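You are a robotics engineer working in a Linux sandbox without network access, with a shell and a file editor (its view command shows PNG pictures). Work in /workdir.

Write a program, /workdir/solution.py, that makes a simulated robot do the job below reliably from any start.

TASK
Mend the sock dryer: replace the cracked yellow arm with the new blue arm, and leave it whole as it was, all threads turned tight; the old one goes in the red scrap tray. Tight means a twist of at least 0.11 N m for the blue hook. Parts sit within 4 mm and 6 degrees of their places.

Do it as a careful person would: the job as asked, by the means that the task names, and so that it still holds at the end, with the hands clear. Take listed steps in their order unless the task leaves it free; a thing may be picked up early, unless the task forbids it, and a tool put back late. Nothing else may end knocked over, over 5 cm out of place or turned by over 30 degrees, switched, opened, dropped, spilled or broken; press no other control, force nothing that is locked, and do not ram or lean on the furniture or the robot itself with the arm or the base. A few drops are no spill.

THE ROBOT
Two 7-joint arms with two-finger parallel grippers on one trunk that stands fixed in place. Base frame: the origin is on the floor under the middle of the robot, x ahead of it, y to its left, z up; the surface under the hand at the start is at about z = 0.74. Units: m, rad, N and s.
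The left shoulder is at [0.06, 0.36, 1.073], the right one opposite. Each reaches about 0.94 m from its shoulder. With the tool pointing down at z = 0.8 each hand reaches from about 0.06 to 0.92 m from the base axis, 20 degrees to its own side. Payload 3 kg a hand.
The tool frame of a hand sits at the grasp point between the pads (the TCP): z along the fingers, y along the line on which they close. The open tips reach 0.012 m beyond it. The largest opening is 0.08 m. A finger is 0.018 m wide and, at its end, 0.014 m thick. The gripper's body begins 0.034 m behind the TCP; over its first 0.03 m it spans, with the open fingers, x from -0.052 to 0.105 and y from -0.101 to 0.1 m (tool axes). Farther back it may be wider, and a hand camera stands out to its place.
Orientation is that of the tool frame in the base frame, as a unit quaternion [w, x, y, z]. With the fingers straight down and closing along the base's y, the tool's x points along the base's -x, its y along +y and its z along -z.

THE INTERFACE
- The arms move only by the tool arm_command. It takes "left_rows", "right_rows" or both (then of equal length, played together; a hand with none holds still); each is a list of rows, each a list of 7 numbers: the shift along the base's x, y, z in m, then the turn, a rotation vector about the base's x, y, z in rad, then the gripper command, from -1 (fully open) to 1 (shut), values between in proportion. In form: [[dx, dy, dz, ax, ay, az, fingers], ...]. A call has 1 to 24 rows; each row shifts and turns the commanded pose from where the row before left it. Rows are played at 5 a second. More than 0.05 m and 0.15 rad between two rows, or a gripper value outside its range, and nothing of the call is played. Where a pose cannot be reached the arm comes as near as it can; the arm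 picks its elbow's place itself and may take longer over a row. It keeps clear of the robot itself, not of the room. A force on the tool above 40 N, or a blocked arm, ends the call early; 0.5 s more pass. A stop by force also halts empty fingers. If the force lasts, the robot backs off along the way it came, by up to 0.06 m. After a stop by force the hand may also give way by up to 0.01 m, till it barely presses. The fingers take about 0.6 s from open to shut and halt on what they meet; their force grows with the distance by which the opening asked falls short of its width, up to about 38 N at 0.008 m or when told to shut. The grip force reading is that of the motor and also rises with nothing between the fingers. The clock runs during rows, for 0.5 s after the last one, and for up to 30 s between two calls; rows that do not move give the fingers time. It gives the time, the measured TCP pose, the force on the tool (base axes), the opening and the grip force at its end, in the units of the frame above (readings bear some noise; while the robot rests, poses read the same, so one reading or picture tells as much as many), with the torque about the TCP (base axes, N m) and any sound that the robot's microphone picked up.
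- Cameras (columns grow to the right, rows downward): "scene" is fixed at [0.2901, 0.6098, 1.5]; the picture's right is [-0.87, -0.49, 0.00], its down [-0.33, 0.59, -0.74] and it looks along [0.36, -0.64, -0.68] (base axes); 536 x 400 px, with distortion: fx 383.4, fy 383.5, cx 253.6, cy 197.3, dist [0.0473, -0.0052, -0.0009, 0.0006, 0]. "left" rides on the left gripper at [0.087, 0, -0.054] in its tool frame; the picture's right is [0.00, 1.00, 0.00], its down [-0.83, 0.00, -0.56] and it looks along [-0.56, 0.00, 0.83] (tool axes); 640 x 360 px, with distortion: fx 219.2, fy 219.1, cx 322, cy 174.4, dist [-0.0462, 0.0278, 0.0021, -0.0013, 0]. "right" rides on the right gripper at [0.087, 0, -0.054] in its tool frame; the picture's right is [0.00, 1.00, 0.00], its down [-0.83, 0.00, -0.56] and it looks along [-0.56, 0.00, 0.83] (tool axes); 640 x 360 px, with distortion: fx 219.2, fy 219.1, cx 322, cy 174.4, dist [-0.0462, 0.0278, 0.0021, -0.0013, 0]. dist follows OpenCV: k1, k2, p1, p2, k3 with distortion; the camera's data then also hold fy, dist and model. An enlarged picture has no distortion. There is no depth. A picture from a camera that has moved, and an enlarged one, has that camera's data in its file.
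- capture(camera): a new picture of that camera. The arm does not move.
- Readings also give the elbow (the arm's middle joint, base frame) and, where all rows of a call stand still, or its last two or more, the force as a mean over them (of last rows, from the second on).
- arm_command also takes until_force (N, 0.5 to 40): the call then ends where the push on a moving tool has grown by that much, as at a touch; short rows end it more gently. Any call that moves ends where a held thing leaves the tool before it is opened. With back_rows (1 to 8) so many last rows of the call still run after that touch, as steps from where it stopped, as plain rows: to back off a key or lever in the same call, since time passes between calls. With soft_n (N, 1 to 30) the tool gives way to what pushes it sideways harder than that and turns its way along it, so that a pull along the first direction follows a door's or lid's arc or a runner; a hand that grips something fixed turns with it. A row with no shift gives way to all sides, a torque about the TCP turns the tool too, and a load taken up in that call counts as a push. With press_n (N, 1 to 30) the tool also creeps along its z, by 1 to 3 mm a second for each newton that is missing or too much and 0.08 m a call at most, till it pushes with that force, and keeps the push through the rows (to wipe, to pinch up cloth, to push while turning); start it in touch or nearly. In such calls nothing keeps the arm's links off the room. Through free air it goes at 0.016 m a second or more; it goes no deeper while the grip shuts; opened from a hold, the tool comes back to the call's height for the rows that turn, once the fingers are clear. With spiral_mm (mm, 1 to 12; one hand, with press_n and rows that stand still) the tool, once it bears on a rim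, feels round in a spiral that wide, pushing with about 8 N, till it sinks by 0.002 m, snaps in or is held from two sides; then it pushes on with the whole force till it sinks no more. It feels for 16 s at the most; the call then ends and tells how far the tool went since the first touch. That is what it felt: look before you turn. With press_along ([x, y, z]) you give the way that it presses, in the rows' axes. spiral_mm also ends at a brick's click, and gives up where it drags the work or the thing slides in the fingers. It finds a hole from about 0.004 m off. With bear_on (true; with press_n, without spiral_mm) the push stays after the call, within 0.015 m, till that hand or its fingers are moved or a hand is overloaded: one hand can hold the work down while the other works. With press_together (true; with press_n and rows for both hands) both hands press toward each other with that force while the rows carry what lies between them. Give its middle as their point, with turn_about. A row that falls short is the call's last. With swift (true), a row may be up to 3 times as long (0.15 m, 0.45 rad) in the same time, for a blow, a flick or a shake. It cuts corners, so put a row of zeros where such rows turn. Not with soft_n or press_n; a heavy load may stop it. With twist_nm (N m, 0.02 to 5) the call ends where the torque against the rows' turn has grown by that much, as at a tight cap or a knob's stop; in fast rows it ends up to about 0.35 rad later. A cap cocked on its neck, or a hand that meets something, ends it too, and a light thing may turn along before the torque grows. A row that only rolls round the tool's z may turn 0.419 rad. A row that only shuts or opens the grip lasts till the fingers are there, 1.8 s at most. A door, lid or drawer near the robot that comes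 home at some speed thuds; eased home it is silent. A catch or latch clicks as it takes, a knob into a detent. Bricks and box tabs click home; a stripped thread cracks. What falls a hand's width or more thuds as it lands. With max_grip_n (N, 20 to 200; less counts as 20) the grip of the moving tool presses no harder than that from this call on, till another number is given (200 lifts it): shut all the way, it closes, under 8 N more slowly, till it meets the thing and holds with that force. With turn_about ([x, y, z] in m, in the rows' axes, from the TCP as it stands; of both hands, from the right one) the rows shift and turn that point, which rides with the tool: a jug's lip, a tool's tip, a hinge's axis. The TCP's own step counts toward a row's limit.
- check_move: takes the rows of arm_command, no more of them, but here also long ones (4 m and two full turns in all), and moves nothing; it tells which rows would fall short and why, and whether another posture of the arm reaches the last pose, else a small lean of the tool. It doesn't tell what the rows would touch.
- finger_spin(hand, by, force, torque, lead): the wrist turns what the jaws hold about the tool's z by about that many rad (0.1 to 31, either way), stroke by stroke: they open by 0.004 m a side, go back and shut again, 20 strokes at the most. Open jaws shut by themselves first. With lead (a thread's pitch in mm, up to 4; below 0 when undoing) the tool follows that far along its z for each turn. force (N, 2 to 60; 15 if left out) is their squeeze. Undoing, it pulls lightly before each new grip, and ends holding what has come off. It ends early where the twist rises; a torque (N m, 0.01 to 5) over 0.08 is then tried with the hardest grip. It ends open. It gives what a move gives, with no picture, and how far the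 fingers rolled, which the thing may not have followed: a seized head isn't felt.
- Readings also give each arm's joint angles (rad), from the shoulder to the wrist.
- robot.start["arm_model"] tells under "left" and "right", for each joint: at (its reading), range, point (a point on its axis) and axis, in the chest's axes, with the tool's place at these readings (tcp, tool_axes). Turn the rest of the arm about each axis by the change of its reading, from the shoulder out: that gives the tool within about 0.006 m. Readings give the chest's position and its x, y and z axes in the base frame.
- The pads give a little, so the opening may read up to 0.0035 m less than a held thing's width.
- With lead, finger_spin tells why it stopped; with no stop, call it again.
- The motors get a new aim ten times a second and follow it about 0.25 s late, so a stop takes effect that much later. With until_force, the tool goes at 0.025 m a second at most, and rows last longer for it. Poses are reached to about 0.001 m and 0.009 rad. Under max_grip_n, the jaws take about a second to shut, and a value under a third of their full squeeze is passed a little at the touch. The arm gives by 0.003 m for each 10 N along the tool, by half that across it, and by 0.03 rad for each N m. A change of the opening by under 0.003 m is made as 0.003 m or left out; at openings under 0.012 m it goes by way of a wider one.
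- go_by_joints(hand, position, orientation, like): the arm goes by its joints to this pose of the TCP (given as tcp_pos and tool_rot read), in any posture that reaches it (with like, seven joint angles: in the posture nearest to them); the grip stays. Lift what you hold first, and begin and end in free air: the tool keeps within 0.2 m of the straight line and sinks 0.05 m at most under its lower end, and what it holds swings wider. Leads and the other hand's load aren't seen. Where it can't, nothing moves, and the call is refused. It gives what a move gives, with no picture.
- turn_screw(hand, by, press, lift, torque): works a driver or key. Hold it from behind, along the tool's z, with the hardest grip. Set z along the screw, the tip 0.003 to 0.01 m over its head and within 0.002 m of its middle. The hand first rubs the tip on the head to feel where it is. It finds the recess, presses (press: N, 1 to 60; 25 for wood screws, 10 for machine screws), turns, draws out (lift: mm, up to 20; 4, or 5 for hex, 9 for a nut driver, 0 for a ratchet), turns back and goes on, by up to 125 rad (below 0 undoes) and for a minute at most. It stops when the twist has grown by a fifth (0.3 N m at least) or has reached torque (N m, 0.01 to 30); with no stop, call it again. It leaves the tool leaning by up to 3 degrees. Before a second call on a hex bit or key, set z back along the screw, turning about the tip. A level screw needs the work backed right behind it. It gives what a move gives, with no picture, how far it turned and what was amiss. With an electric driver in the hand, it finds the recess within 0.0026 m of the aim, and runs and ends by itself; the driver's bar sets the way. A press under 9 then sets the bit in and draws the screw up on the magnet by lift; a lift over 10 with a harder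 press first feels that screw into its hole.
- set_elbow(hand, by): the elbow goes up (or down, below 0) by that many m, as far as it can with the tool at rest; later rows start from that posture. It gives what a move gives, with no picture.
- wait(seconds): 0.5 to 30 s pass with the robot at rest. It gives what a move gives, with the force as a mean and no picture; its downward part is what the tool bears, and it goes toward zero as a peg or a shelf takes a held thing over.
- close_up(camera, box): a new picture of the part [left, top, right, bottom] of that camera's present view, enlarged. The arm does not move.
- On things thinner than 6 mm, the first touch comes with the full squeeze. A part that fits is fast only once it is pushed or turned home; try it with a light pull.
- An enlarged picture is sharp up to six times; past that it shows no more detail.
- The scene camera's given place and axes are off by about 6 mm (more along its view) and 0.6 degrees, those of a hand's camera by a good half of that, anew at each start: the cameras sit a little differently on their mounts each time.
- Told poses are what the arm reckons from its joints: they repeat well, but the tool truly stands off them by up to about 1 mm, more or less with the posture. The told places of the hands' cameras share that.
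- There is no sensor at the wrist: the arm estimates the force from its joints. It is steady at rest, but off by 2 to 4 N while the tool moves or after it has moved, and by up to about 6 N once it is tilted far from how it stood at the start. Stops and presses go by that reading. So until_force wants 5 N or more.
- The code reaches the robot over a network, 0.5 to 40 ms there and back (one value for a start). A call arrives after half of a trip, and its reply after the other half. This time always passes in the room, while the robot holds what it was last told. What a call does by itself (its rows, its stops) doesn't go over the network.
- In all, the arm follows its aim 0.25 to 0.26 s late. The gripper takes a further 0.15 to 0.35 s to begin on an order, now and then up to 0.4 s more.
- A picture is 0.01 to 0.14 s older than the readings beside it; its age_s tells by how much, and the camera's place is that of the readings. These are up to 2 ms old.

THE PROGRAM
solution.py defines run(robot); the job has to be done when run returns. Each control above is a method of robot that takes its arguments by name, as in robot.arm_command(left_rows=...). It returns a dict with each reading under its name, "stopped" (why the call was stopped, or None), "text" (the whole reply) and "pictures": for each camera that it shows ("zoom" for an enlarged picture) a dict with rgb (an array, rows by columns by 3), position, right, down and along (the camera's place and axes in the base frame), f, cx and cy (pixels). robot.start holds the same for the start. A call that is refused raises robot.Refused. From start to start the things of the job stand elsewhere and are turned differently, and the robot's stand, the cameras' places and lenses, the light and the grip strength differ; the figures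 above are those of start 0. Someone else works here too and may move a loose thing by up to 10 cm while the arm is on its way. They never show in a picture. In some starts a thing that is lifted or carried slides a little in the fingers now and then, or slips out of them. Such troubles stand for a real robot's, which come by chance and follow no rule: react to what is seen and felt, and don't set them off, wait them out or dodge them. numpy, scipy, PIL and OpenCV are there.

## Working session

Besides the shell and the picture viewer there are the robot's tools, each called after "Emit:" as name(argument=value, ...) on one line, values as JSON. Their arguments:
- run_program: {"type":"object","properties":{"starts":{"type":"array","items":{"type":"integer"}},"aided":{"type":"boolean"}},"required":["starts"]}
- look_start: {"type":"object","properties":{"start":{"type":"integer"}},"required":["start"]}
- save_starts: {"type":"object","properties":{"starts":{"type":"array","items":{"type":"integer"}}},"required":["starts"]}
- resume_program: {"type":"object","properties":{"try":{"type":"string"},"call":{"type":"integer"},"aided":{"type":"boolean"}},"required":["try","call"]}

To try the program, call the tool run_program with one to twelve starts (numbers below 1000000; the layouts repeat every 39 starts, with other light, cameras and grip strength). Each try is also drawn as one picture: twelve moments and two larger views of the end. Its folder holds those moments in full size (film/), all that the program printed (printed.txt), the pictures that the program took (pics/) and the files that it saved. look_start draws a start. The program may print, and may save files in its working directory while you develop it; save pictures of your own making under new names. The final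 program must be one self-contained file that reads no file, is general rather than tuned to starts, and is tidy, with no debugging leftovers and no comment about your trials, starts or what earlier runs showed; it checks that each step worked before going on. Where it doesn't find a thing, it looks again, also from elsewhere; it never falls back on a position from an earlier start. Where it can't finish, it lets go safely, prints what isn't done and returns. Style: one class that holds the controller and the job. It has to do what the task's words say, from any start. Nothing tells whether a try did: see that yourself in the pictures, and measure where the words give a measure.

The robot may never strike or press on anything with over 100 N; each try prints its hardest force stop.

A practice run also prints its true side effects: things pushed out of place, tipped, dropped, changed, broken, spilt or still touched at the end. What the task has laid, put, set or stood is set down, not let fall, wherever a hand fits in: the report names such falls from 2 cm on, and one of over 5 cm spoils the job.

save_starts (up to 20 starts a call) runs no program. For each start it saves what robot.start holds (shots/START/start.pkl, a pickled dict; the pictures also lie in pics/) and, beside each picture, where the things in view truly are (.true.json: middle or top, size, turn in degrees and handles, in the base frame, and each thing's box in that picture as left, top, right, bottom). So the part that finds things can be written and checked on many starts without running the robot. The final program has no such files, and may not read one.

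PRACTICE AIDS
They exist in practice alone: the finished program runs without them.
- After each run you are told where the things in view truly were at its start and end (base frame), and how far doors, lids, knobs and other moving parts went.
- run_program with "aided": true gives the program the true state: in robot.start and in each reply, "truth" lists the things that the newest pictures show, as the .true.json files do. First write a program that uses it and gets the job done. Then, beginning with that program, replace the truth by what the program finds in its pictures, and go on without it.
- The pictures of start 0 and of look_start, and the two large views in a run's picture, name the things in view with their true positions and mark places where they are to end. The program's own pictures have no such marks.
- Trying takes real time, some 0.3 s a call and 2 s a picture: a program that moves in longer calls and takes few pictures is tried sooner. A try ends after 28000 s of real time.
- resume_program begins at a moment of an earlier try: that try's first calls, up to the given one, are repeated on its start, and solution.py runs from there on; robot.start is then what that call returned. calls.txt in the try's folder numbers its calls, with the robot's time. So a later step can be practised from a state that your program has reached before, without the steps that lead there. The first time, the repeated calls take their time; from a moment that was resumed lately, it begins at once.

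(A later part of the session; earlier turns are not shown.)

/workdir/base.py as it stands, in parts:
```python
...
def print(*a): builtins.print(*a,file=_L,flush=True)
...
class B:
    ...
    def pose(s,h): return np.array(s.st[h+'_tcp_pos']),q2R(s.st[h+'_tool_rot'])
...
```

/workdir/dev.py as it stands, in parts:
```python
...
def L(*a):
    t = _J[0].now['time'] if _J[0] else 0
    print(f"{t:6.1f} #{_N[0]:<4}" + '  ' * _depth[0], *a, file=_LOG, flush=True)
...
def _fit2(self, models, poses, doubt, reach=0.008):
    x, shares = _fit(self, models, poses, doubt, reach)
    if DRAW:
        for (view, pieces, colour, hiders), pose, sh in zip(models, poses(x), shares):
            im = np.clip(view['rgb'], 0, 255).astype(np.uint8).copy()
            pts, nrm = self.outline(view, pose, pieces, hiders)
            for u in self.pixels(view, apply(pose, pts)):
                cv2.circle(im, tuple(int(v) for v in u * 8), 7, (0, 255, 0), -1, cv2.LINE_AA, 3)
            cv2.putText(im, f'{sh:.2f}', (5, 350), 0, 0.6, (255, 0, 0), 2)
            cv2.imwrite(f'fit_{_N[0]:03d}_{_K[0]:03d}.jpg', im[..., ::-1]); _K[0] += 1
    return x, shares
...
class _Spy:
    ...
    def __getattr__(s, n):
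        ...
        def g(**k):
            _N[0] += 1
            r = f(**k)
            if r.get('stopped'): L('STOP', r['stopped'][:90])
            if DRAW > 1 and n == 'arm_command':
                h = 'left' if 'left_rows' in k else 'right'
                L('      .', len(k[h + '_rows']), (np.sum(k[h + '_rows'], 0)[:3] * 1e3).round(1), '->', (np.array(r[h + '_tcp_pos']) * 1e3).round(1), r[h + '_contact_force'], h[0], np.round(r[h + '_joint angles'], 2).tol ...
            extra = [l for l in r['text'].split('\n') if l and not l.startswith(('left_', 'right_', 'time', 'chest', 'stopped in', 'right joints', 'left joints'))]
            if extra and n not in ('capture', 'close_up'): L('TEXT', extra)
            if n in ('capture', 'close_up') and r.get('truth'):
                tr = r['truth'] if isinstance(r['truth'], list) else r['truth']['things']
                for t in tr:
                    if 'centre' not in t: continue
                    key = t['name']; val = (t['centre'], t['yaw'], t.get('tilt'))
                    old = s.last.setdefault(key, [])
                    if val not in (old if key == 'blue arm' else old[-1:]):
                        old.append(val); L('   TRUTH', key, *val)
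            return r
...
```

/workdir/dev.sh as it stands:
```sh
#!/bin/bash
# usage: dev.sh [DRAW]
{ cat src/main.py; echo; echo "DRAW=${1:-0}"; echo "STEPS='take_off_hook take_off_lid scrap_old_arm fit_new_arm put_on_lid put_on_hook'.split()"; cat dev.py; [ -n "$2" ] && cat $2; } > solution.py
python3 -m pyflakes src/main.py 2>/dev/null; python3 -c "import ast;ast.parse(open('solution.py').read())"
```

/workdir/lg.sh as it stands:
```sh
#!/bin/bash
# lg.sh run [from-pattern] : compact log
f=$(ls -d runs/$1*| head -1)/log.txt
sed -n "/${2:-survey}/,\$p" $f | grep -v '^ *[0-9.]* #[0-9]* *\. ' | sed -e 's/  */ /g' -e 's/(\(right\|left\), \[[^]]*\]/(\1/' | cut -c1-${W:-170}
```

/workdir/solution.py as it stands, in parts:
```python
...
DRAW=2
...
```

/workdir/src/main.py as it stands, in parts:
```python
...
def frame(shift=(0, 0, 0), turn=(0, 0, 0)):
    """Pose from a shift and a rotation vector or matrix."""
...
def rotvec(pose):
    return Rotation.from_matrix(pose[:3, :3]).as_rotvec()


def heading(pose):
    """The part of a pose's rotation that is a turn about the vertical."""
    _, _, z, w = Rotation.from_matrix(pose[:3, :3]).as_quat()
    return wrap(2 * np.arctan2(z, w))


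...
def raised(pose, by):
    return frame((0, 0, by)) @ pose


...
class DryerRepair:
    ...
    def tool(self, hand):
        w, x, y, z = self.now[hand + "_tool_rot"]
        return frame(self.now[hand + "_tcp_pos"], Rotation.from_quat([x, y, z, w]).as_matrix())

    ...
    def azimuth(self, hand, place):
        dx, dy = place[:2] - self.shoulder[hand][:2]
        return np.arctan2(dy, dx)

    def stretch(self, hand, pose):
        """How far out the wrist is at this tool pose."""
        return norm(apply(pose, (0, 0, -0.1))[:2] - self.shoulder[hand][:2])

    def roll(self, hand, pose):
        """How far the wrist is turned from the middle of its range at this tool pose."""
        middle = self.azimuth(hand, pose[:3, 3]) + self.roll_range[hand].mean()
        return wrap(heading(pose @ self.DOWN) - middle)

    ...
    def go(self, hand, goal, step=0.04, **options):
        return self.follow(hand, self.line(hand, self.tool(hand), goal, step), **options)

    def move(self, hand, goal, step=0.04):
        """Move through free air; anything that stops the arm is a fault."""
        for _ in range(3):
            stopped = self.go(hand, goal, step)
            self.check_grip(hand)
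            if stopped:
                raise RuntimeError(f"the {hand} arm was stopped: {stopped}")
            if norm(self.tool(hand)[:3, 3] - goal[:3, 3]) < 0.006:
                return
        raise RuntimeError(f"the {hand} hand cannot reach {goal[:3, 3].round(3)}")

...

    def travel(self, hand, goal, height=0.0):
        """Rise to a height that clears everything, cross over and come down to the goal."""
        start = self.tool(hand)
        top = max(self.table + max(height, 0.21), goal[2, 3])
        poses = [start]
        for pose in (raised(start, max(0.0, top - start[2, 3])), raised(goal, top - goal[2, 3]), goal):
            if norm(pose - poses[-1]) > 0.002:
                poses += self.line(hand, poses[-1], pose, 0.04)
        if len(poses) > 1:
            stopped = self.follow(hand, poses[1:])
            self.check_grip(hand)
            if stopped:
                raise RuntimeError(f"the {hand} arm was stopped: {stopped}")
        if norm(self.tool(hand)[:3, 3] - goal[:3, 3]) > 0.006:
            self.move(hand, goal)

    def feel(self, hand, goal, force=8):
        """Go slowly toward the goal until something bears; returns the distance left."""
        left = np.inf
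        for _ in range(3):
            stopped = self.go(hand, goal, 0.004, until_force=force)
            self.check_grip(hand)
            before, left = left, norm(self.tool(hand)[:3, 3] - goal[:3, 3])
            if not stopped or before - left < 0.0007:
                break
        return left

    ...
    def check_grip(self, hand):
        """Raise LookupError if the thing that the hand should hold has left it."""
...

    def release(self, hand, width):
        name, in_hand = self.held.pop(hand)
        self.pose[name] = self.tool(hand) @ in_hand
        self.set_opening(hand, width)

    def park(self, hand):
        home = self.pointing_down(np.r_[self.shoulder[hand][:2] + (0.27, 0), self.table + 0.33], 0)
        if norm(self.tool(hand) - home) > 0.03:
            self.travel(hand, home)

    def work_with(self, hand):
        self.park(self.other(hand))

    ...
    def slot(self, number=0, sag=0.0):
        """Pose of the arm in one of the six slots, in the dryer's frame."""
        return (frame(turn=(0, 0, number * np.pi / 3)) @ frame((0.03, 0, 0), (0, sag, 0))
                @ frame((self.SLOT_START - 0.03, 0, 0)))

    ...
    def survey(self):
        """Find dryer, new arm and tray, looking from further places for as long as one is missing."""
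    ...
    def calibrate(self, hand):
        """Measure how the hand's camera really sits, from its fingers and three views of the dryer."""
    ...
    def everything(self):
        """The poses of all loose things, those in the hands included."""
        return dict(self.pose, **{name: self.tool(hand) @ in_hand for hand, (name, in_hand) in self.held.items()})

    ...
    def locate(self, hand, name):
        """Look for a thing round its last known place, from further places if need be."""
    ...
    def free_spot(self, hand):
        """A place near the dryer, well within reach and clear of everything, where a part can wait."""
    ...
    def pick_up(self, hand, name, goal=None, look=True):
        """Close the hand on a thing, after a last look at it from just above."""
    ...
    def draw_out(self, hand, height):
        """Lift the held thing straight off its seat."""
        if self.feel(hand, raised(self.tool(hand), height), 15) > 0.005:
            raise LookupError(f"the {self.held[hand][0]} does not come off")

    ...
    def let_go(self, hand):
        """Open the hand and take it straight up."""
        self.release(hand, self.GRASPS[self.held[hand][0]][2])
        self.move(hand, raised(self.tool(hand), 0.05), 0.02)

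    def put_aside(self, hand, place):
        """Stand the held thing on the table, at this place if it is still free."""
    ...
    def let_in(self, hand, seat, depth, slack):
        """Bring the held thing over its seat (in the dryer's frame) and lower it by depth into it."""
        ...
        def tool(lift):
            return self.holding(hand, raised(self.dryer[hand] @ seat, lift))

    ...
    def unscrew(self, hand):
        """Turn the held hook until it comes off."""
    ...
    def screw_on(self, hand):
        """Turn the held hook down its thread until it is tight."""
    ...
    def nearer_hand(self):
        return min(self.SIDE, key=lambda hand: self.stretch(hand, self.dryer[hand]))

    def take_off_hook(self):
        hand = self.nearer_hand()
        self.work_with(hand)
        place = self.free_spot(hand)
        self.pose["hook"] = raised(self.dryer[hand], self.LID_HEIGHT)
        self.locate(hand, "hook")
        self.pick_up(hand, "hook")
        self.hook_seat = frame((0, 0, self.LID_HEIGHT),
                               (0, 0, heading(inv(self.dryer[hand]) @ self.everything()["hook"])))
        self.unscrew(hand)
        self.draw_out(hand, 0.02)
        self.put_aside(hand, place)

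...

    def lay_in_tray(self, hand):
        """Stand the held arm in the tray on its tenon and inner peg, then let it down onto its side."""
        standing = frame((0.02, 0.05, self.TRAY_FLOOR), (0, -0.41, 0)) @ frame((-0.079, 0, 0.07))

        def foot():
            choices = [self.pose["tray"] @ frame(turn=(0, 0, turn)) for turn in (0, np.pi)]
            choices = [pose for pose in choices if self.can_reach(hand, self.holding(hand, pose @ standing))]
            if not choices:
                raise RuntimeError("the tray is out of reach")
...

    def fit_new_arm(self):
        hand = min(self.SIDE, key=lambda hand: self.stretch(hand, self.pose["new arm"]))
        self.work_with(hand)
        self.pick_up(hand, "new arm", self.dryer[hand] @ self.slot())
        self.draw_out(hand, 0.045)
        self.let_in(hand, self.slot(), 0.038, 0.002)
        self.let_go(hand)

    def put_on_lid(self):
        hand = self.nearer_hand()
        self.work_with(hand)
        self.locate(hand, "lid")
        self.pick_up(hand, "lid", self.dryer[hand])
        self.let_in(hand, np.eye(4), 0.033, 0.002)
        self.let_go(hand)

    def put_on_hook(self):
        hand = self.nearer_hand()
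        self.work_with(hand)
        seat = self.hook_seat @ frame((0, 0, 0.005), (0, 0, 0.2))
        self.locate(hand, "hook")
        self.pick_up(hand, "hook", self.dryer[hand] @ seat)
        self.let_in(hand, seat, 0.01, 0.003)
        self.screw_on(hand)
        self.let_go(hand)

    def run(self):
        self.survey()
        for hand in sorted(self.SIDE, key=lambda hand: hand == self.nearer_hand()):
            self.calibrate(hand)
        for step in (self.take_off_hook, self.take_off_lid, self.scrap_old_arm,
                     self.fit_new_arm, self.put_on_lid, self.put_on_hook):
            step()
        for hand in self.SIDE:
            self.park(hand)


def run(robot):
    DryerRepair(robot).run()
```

```bash
cd /workdir && grep -n "" runs/020_start0/log.txt | sed -n '1,/scrap_old_arm/p' | sed -e 's/  */ /g' | grep -E '(\] r \[|> )' | cut -c1-170 | awk 'NR<45 || NR>100'
```

```text
1: 0.0 #0 > survey()
4: 0.0 #0 > calibrate(left)
5: 0.0 #1 . 9 [-228.4 -139.8 -30.2] -> [ 329.8 -359.8 1069.3] [-0.2, -1.4, 0.2] r [0.06, -0.95, -0.06, 2.85, -0.05, 1.24, 0.05]
6: 2.9 #2 . 13 [ 4. -100.7 -176.8] -> [654.1 52.5 990.7] [1.4, -0.5, -2.0] l [0.26, 0.45, 0.26, 1.67, -0.13, 1.03, -0.84]
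7: 6.0 #3 . 3 [0. 0. 0.] -> [653.4 52.8 990.2] [0.3, -0.5, -2.6] l [0.26, 0.45, 0.26, 1.67, -0.13, 1.03, -0.84]
18: 7.1 #6 . 9 [ 44.6 -125.3 -0.2] -> [697.5 -72.7 989.9] [1.8, -0.1, -2.2] l [0.52, 0.85, 0.13, 1.0, -0.1, 1.31, 0.04]
19: 9.5 #7 . 3 [0. 0. 0.] -> [697.8 -72.9 990.3] [1.8, 0.1, -2.0] l [0.52, 0.85, 0.13, 0.99, -0.1, 1.31, 0.04]
21: 11.0 #10 . 9 [-132.4 -5.1 -0.3] -> [566.3 -77.2 990.2] [2.1, -0.6, -1.0] l [0.67, 0.44, 0.04, 1.67, -0.02, 1.03, 0.93]
22: 13.6 #11 . 3 [0. 0. 0.] -> [566.2 -77.2 990.2] [2.1, -0.2, -1.0] l [0.67, 0.44, 0.05, 1.67, -0.02, 1.03, 0.93]
24: 15.1 #13 > calibrate(right)
25: 15.1 #14 . 17 [-236.2 437.1 78.4] -> [ 329. 358.9 1068.3] [2.6, -0.7, -2.3] l [0.33, -0.98, -0.29, 2.85, -0.25, 1.27, 0.24]
26: 19.3 #15 . 12 [309.5 199.3 -80.6] -> [ 639.2 -160.9 988.8] [1.8, -0.6, -1.2] r [0.35, 0.28, -0.02, 1.92, 0.01, 0.94, -0.94]
27: 22.2 #16 . 3 [0. 0. 0.] -> [ 639.1 -161. 989.2] [2.3, 0.4, -1.2] r [0.35, 0.27, -0.02, 1.93, 0.01, 0.94, -0.94]
28: 23.3 #19 . 9 [ 60.9 118.7 -0.6] -> [700. -42.5 987.7] [-1.2, -0.8, 1.3] r [0.52, 0.6, -0.08, 1.43, 0.05, 1.12, -0.03]
29: 25.7 #20 . 3 [0. 0. 0.] -> [700.1 -42.6 989. ] [0.2, -0.6, -0.6] r [0.52, 0.59, -0.08, 1.43, 0.05, 1.12, -0.03]
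30: 27.2 #23 . 9 [-130.7 23.5 -0.4] -> [569.4 -19.2 989.2] [1.4, 0.3, -0.5] r [0.74, 0.28, -0.16, 1.92, 0.06, 0.94, 0.89]
31: 29.6 #24 . 3 [0. 0. 0.] -> [569.4 -19.2 989. ] [0.9, -0.2, -0.4] r [0.74, 0.28, -0.16, 1.92, 0.06, 0.94, 0.89]
33: 31.2 #26 > take_off_hook()
34: 31.2 #26 > free_spot(right)
35: 31.2 #27 . 15 [-157.8 -165. 131.5] -> [ 411.2 -183.4 1120.1] [1.5, -0.1, -0.3] r [0.76, -0.53, -0.26, 2.45, -0.14, 1.21, 0.12]
37: 35.0 #28 > locate(right, hook)
38: 35.0 #29 . 10 [ 225.4 110.3 -129.6] -> [636.3 -72.6 990.1] [1.8, -0.2, 0.6] r [0.75, 0.38, -0.33, 1.78, 0.14, 1.0, -0.09]
40: 37.5 #30 > pick_up(right, hook)
41: 37.5 #31 . 3 [0. 0. 0.] -> [636.2 -72.8 990.1] [1.4, 0.6, 0.0] r [0.76, 0.38, -0.33, 1.79, 0.14, 1.0, -0.09]
42: 39.2 #32 . 11 [ 43.8 23.2 -15.9] -> [681. -50.5 974.7] [0.5, 0.6, -1.5] r [0.56, 0.54, -0.12, 1.55, 0.07, 1.06, -1.14]
44: 42.0 #34 . 1 [ -1.5 1.2 -25.7] -> [678.8 -49. 949. ] [1.0, 1.5, 0.5] r [0.56, 0.56, -0.12, 1.59, 0.07, 0.99, -1.15]
45: 42.8 #35 . 1 [ 0.4 -0.2 0. ] -> [678.9 -48.9 948.9] [0.7, 1.1, 0.2] r [0.56, 0.56, -0.12, 1.59, 0.07, 0.99, -1.15]
46: 43.5 #36 . 1 [ 0.3 -0.3 0.1] -> [679.3 -50. 949. ] [0.3, 1.2, -0.6] r [0.56, 0.56, -0.12, 1.59, 0.07, 0.99, -1.15]
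47: 44.2 #37 . 1 [0.1 0.4 0. ] -> [680.5 -49.4 948.9] [0.8, 0.0, -1.0] r [0.56, 0.57, -0.12, 1.58, 0.07, 1.0, -1.15]
48: 44.9 #38 . 1 [-0.6 0. 0.1] -> [678.8 -48.9 948.6] [0.3, -0.4, 0.4] r [0.56, 0.56, -0.12, 1.59, 0.07, 0.99, -1.15]
49: 45.7 #39 . 1 [ 0.4 -0.3 0.2] -> [680.3 -49.4 949.1] [-0.2, -0.8, 1.3] r [0.56, 0.57, -0.12, 1.58, 0.07, 1.0, -1.15]
51: 46.4 #40 . 10 [ -0.8 0.1 -30.1] -> [678.8 -49.5 919.2] [2.8, 0.3, -0.1] r [0.58, 0.61, -0.14, 1.6, 0.1, 0.95, -1.16]
53: 48.9 #41 . 3 [0. 0. 0.] -> [679.7 -49.4 919.2] [4.7, 2.2, 0.7] r [0.58, 0.61, -0.14, 1.59, 0.1, 0.95, -1.16]
54: 50.4 #41 > unscrew(right)
55: 50.4 #42 . 5 [0. 0. 0.2] -> [679.4 -49.6 919.6] [2.1, -3.9, 1.9] r [0.38, 0.6, 0.1, 1.6, -0.08, 0.94, -2.32]
57: 52.0 #43 . 2 [0. 0. 3.] -> [679.4 -49.7 919.6] [3.8, -3.0, -3.4] r [0.38, 0.6, 0.1, 1.6, -0.08, 0.94, -2.32]
58: 52.9 #44 . 2 [ 0. 0. -3.] -> [679.4 -49.7 919.6] [1.9, -3.9, 1.8] r [0.38, 0.6, 0.1, 1.6, -0.08, 0.94, -2.32]
60: 53.8 #45 . 3 [0. 0. 0.] -> [679.4 -49. 919.4] [0.1, 0.2, 0.2] r [0.38, 0.6, 0.1, 1.6, -0.08, 0.94, -2.31]
62: 55.5 #46 . 8 [0. 0. 0.] -> [679.2 -48.8 919.7] [1.7, 0.2, -1.4] r [0.83, 0.65, -0.44, 1.6, 0.32, 0.97, 0.61]
63: 57.7 #47 . 1 [ 0.6 -1.2 0. ] -> [679.6 -50.1 919.7] [3.0, 0.9, -1.6] r [0.82, 0.65, -0.44, 1.59, 0.32, 0.97, 0.59]
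64: 58.4 #48 . 3 [0. 0. 0.] -> [679.8 -49.9 919.8] [5.0, 3.5, -1.3] r [0.82, 0.65, -0.44, 1.59, 0.32, 0.97, 0.59]
66: 60.5 #49 . 13 [0. 0. 0.6] -> [679.9 -50. 920.2] [1.9, 2.9, 2.2] r [0.4, 0.6, 0.08, 1.61, -0.06, 0.94, -2.33]
68: 63.6 #50 . 2 [0. 0. 3.] -> [679.9 -50.1 920.2] [3.5, 4.2, -2.8] r [0.4, 0.6, 0.08, 1.61, -0.06, 0.94, -2.33]
69: 64.6 #51 . 2 [ 0. 0. -3.] -> [679.9 -50. 920.2] [1.8, 3.3, 2.4] r [0.4, 0.6, 0.08, 1.61, -0.06, 0.94, -2.33]
167: 163.0 #108 > take_off_lid()
168: 163.0 #108 > free_spot(right)
169: 163.0 #109 . 16 [-102.8 75.7 250.2] -> [ 412.2 -184.4 1120.9] [0.4, -1.1, -0.1] r [0.42, -0.51, 0.04, 2.45, 0.02, 1.2, -0.01]
172: 166.7 #110 > pick_up(right, lid)
173: 166.7 #111 . 3 [0. 0. 0.] -> [ 412. -184.3 1120.4] [0.8, -2.0, 0.9] r [0.42, -0.51, 0.04, 2.45, 0.02, 1.2, -0.02]
174: 168.3 #112 . 13 [ 267.8 134.3 -223.4] -> [680.5 -50. 897.2] [0.1, -0.3, -0.4] r [0.42, 0.64, 0.05, 1.6, -0.04, 0.91, -0.83]
175: 171.4 #113 . 1 [ -0.7 0. -25.2] -> [679.3 -50.5 872.7] [0.1, 0.5, -1.3] r [0.42, 0.67, 0.05, 1.62, -0.04, 0.85, -0.82]
176: 172.2 #114 . 1 [ 0.3 0.3 -0.4] -> [679.3 -50.6 871.5] [1.1, -1.4, -0.5] r [0.42, 0.67, 0.05, 1.62, -0.04, 0.85, -0.82]
177: 172.9 #115 . 1 [0.3 0.4 0.3] -> [680.3 -49.8 871.4] [1.8, -0.1, 0.1] r [0.42, 0.67, 0.05, 1.62, -0.04, 0.85, -0.82]
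178: 173.6 #116 . 1 [-0.3 -0.1 0.4] -> [680.2 -49.9 871.3] [1.7, -0.3, 0.1] r [0.42, 0.67, 0.05, 1.62, -0.04, 0.85, -0.82]
179: 174.3 #117 . 1 [-0.2 -0. 0.4] -> [679.6 -49.2 872.6] [2.6, -0.4, -0.4] r [0.42, 0.67, 0.05, 1.62, -0.04, 0.85, -0.82]
180: 175.1 #118 . 1 [ 0.1 -0.5 -0.4] -> [679.4 -50.4 872.6] [2.0, -0.3, -0.8] r [0.42, 0.67, 0.05, 1.62, -0.04, 0.85, -0.82]
182: 175.8 #119 . 10 [ 0.4 0.4 -30.6] -> [679.7 -50.1 840.9] [1.7, 1.1, 0.6] r [0.42, 0.73, 0.05, 1.61, -0.05, 0.81, -0.82]
184: 178.3 #120 . 3 [0. 0. 0.] -> [679.6 -50. 841. ] [1.6, 0.9, 0.5] r [0.42, 0.73, 0.05, 1.61, -0.04, 0.81, -0.82]
185: 180.3 #121 . 13 [ 0. 0. 40.] -> [679.1 -50.1 881.4] [0.3, 0.1, -1.9] r [0.41, 0.66, 0.06, 1.61, -0.04, 0.88, -0.82]
187: 183.5 #121 > put_aside(right, [0.4948 0.125 0.7405])
188: 183.5 #122 . 19 [-184.3 175.2 69.1] -> [495.8 124.3 949.9] [1.2, -1.1, 0.7] r [0.96, 0.44, -0.14, 1.78, 0.08, 0.93, 1.31]
195: 187.8 #125 . 11 [ -1.1 0.4 -175.8] -> [494.3 124.4 773.5] [1.6, -1.2, -0.7] r [0.96, 0.75, -0.12, 1.78, 0.14, 0.61, 1.27]
197: 190.7 #126 . 8 [ 0.4 0.3 -22.4] -> [495.1 125.4 759.9] [3.1, -0.4, 1.4] r [0.95, 0.78, -0.11, 1.77, 0.15, 0.59, 1.27]
199: 192.6 #127 . 5 [-0.4 -0.7 -8.8] -> [494.9 124.3 759.8] [0.4, 1.2, 2.1] r [0.95, 0.78, -0.11, 1.77, 0.15, 0.59, 1.27]
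201: 193.8 #128 . 3 [0. 0. 0.] -> [494.9 124.3 759.8] [0.5, 1.4, 1.5] r [0.95, 0.78, -0.11, 1.77, 0.15, 0.59, 1.27]
203: 195.3 #129 . 5 [ 0. 0. 50.] -> [494.9 124. 809.8] [0.8, -1.8, -2.5] r [0.96, 0.68, -0.13, 1.81, 0.13, 0.66, 1.28]
204: 196.8 #129 > scrap_old_arm()
```

```bash
cd /workdir && python3 -c "
import pickle,numpy as np
s=pickle.load(open('shots/0/start.pkl','rb'))
m=s['arm_model']
for h in m:
    print(h)
    for k,v in m[h].items(): print(' ',k,np.round(v,4).tolist())
"
```

```text
left
  at [0.2705, 0.2023, 0.0744, 1.5605, -0.0152, 1.3797, 0.3459]
  range [[-2.8623, 2.8623], [-1.7279, 1.7279], [-2.8623, 2.8623], [0.1047, 3.0369], [-2.8623, 2.8623], [-0.576, 3.1241], [-3.6477, 2.0769]]
  point [[0.06, 0.36, 0.0], [0.06, 0.36, 0.0], [0.1212, 0.343, 0.3096], [0.1972, 0.3156, 0.293], [0.567, 0.1835, 0.3009], [0.567, 0.1835, 0.3009], [0.6497, 0.1536, 0.1939]]
  axis [[0.0, 0.0, -1.0], [0.2673, 0.9636, 0.0], [-0.1936, 0.0537, -0.9796], [0.3367, 0.9415, -0.0149], [-0.9234, 0.3332, 0.1903], [0.3394, 0.9406, 0.0], [0.0003, -0.0001, 1.0]]Traceback (most recent call last):
  File "<string>", line 7, in <module>
    for k,v in m[h].items(): print(' ',k,np.round(v,4).tolist())
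                                         ~~~~~~~~^^^^^
    return _wrapfunc(a, 'round', decimals=decimals, out=out)
    return _wrapit(obj, method, *args, **kwds)
    result = getattr(arr, method)(*args, **kwds)
numpy._core._exceptions._UFuncOutputCastingError: Cannot cast ufunc 'multiply' output from dtype('float64') to dtype('bool') with casting rule 'same_kind'
```

View /workdir/runs/020_start0/film.png

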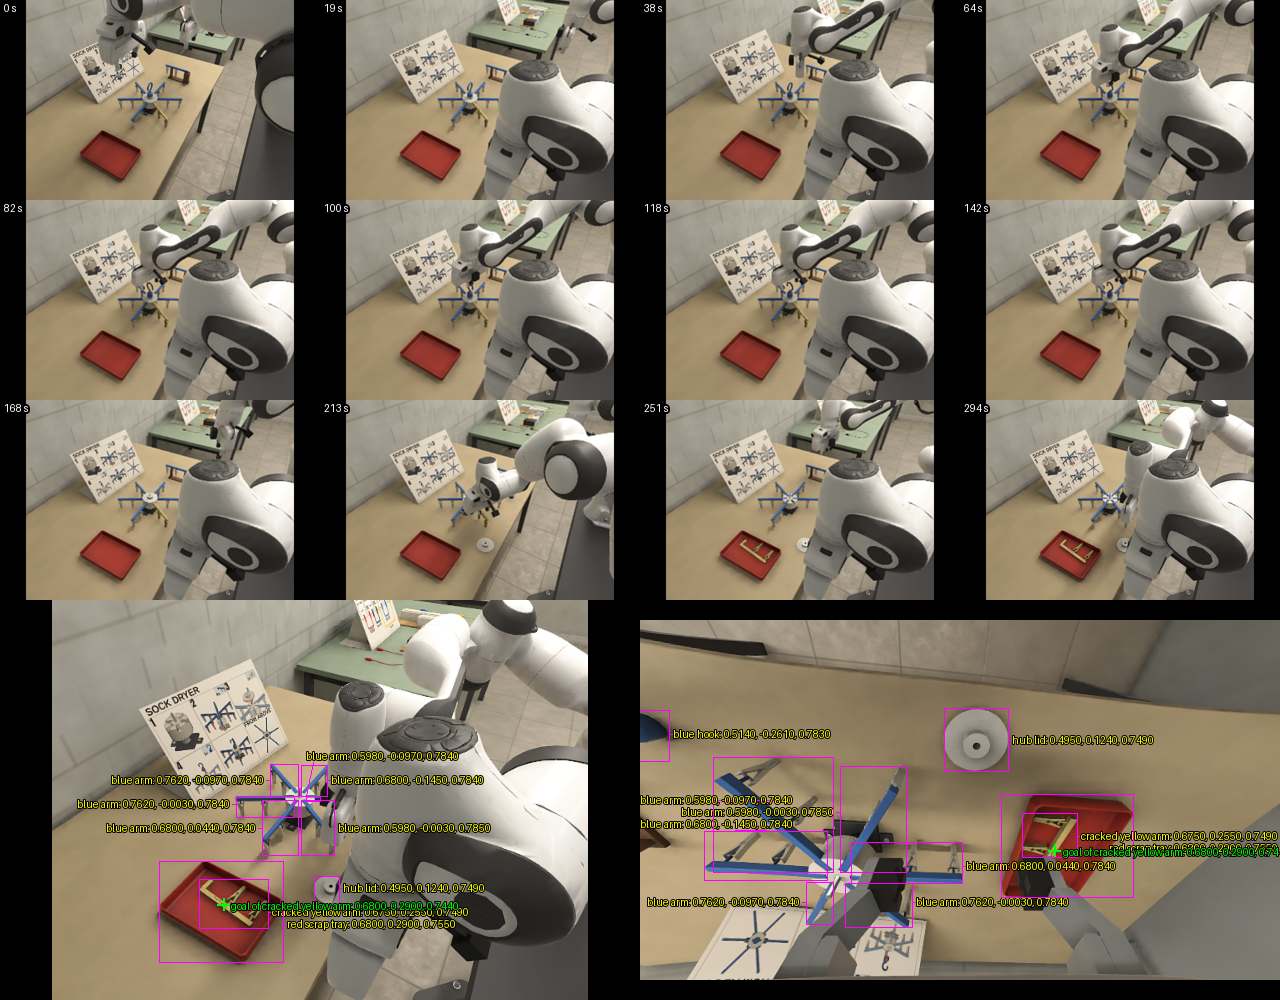

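```bash
cd /workdir && python3 - <<'E'
import re
s=open('src/main.py').read()
old=s[s.index('    def travel(self, hand, goal, height=0.0):'):s.index('    def feel(self, hand, goal, force=8):')]
new='''    def swing(self, hand, goal):
        """Cross over by the joints, to the posture with the elbow on top; False if that is refused."""
        side = self.SIDE[hand]
        wrist = side * (self.roll(hand, goal) + self.roll_range[hand].mean())
        posture = [-side * self.azimuth(hand, goal[:3, 3]), 0.4, 0, 1.8, 0, 1.0, wrist]
        x, y, z, w = Rotation.from_matrix(goal[:3, :3]).as_quat().tolist()
        try:
            self.now = self.robot.go_by_joints(hand=hand, position=goal[:3, 3].tolist(),
                                               orientation=[w, x, y, z], like=[float(a) for a in posture])
        except self.robot.Refused:
            return False
        self.check_move(hand)
        return True

    def travel(self, hand, goal):
        """Rise to a height that clears everything, cross over and come down to the goal."""
        start = self.tool(hand)
        far = (norm(goal[:2, 3] - start[:2, 3]) > 0.15 or abs(self.roll(hand, goal) - self.roll(hand, start)) > 1.5
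               or abs(self.now[hand + "_joint angles"][2]) > 0.7)
        clear = self.table + (0.25 if far else 0.21)
        if norm(goal[:2, 3] - start[:2, 3]) > 0.01 or norm(rotvec(goal @ inv(start))) > 0.1:
            if start[2, 3] < clear - 0.005:
                self.move(hand, raised(start, clear - start[2, 3]))
            over = raised(goal, max(0.0, clear - goal[2, 3]))
            if not (far and self.swing(hand, over)):
                self.move(hand, over)
        if norm(self.tool(hand) - goal) > 0.02 or norm(self.tool(hand)[:3, 3] - goal[:3, 3]) > 0.003:
            self.move(hand, goal)

'''
s=s.replace(old,new)
s=s.replace('''            stopped = self.go(hand, goal, step)
            self.check_grip(hand)
            if stopped:
                raise RuntimeError(f"the {hand} arm was stopped: {stopped}")
            if norm''','''            self.go(hand, goal, step)
            self.check_move(hand)
            if norm''')
s=s.replace('''    def release(self, hand, width):''','''    def check_move(self, hand):
        self.check_grip(hand)
        if self.now["stopped"]:
            raise RuntimeError(f"the {hand} arm was stopped: {self.now['stopped']}")

    def release(self, hand, width):''')
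open('src/main.py','w').write(s)
d=open('dev.py').read()
d=d.replace('''            extra = [l''','''            if DRAW > 1 and n == 'go_by_joints':
                h = k['hand']; L('      . J', np.round(k['position'], 3), '->', (np.array(r[h + '_tcp_pos']) * 1e3).round(1), h[0], np.round(r[h + '_joint angles'], 2).tolist())
            extra = [l''')
d=d.replace('''            r = f(**k)
''','''            try: r = f(**k)
            except s.Refused as e:
                L('REFUSED', n, str(e)[:200]); raise
''')
open('dev.py','w').write(d)
E
./dev.sh 2
```

```text
(no output)
```

Emit:
run_program(starts=[0], aided=true)

```text
start 0: the program ran to its end; ended at 460 s after 296 calls; force stops 0; side effects: none; picture: runs/021_start0/film.png
truly, at the start (base frame, m): blue arm middle [0.68, -0.145, 0.785], turned -90.0 degrees; blue arm middle [0.762, -0.097, 0.785], turned -30.0 degrees; blue arm middle [0.762, -0.003, 0.785], turned 30.0 degrees; blue arm middle [0.68, 0.044, 0.785], turned 90.0 degrees; blue arm middle [0.673, -0.38, 0.797], turned 0.0 degrees; blue arm middle [0.598, -0.097, 0.785], turned -150.0 degrees; hub lid middle [0.68, -0.05, 0.83], turned -90.0 degrees; blue hook middle [0.68, -0.05, 0.882], turned -90.0 degrees; cracked yellow arm middle [0.598, -0.003, 0.785], turned 150.0 degrees; scrap tray top [0.68, 0.29, 0.744], turned -90.0 degrees; red scrap tray middle [0.68, 0.29, 0.755], turned -90.0 degrees
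truly, at the end (base frame, m): blue arm middle [0.68, -0.145, 0.785], turned -90.0 degrees; blue arm middle [0.762, -0.097, 0.785], turned -30.0 degrees; blue arm middle [0.762, -0.003, 0.785], turned 30.0 degrees; blue arm middle [0.68, 0.044, 0.785], turned 90.0 degrees; blue arm middle [0.598, -0.003, 0.785], turned 150.0 degrees; blue arm middle [0.598, -0.097, 0.785], turned -150.0 degrees; hub lid middle [0.681, -0.05, 0.83], turned -90.0 degrees; blue hook middle [0.68, -0.05, 0.882], turned -98.0 degrees; cracked yellow arm middle [0.679, 0.255, 0.749], turned 175.0 degrees; scrap tray top [0.68, 0.29, 0.744], turned -90.0 degrees
```

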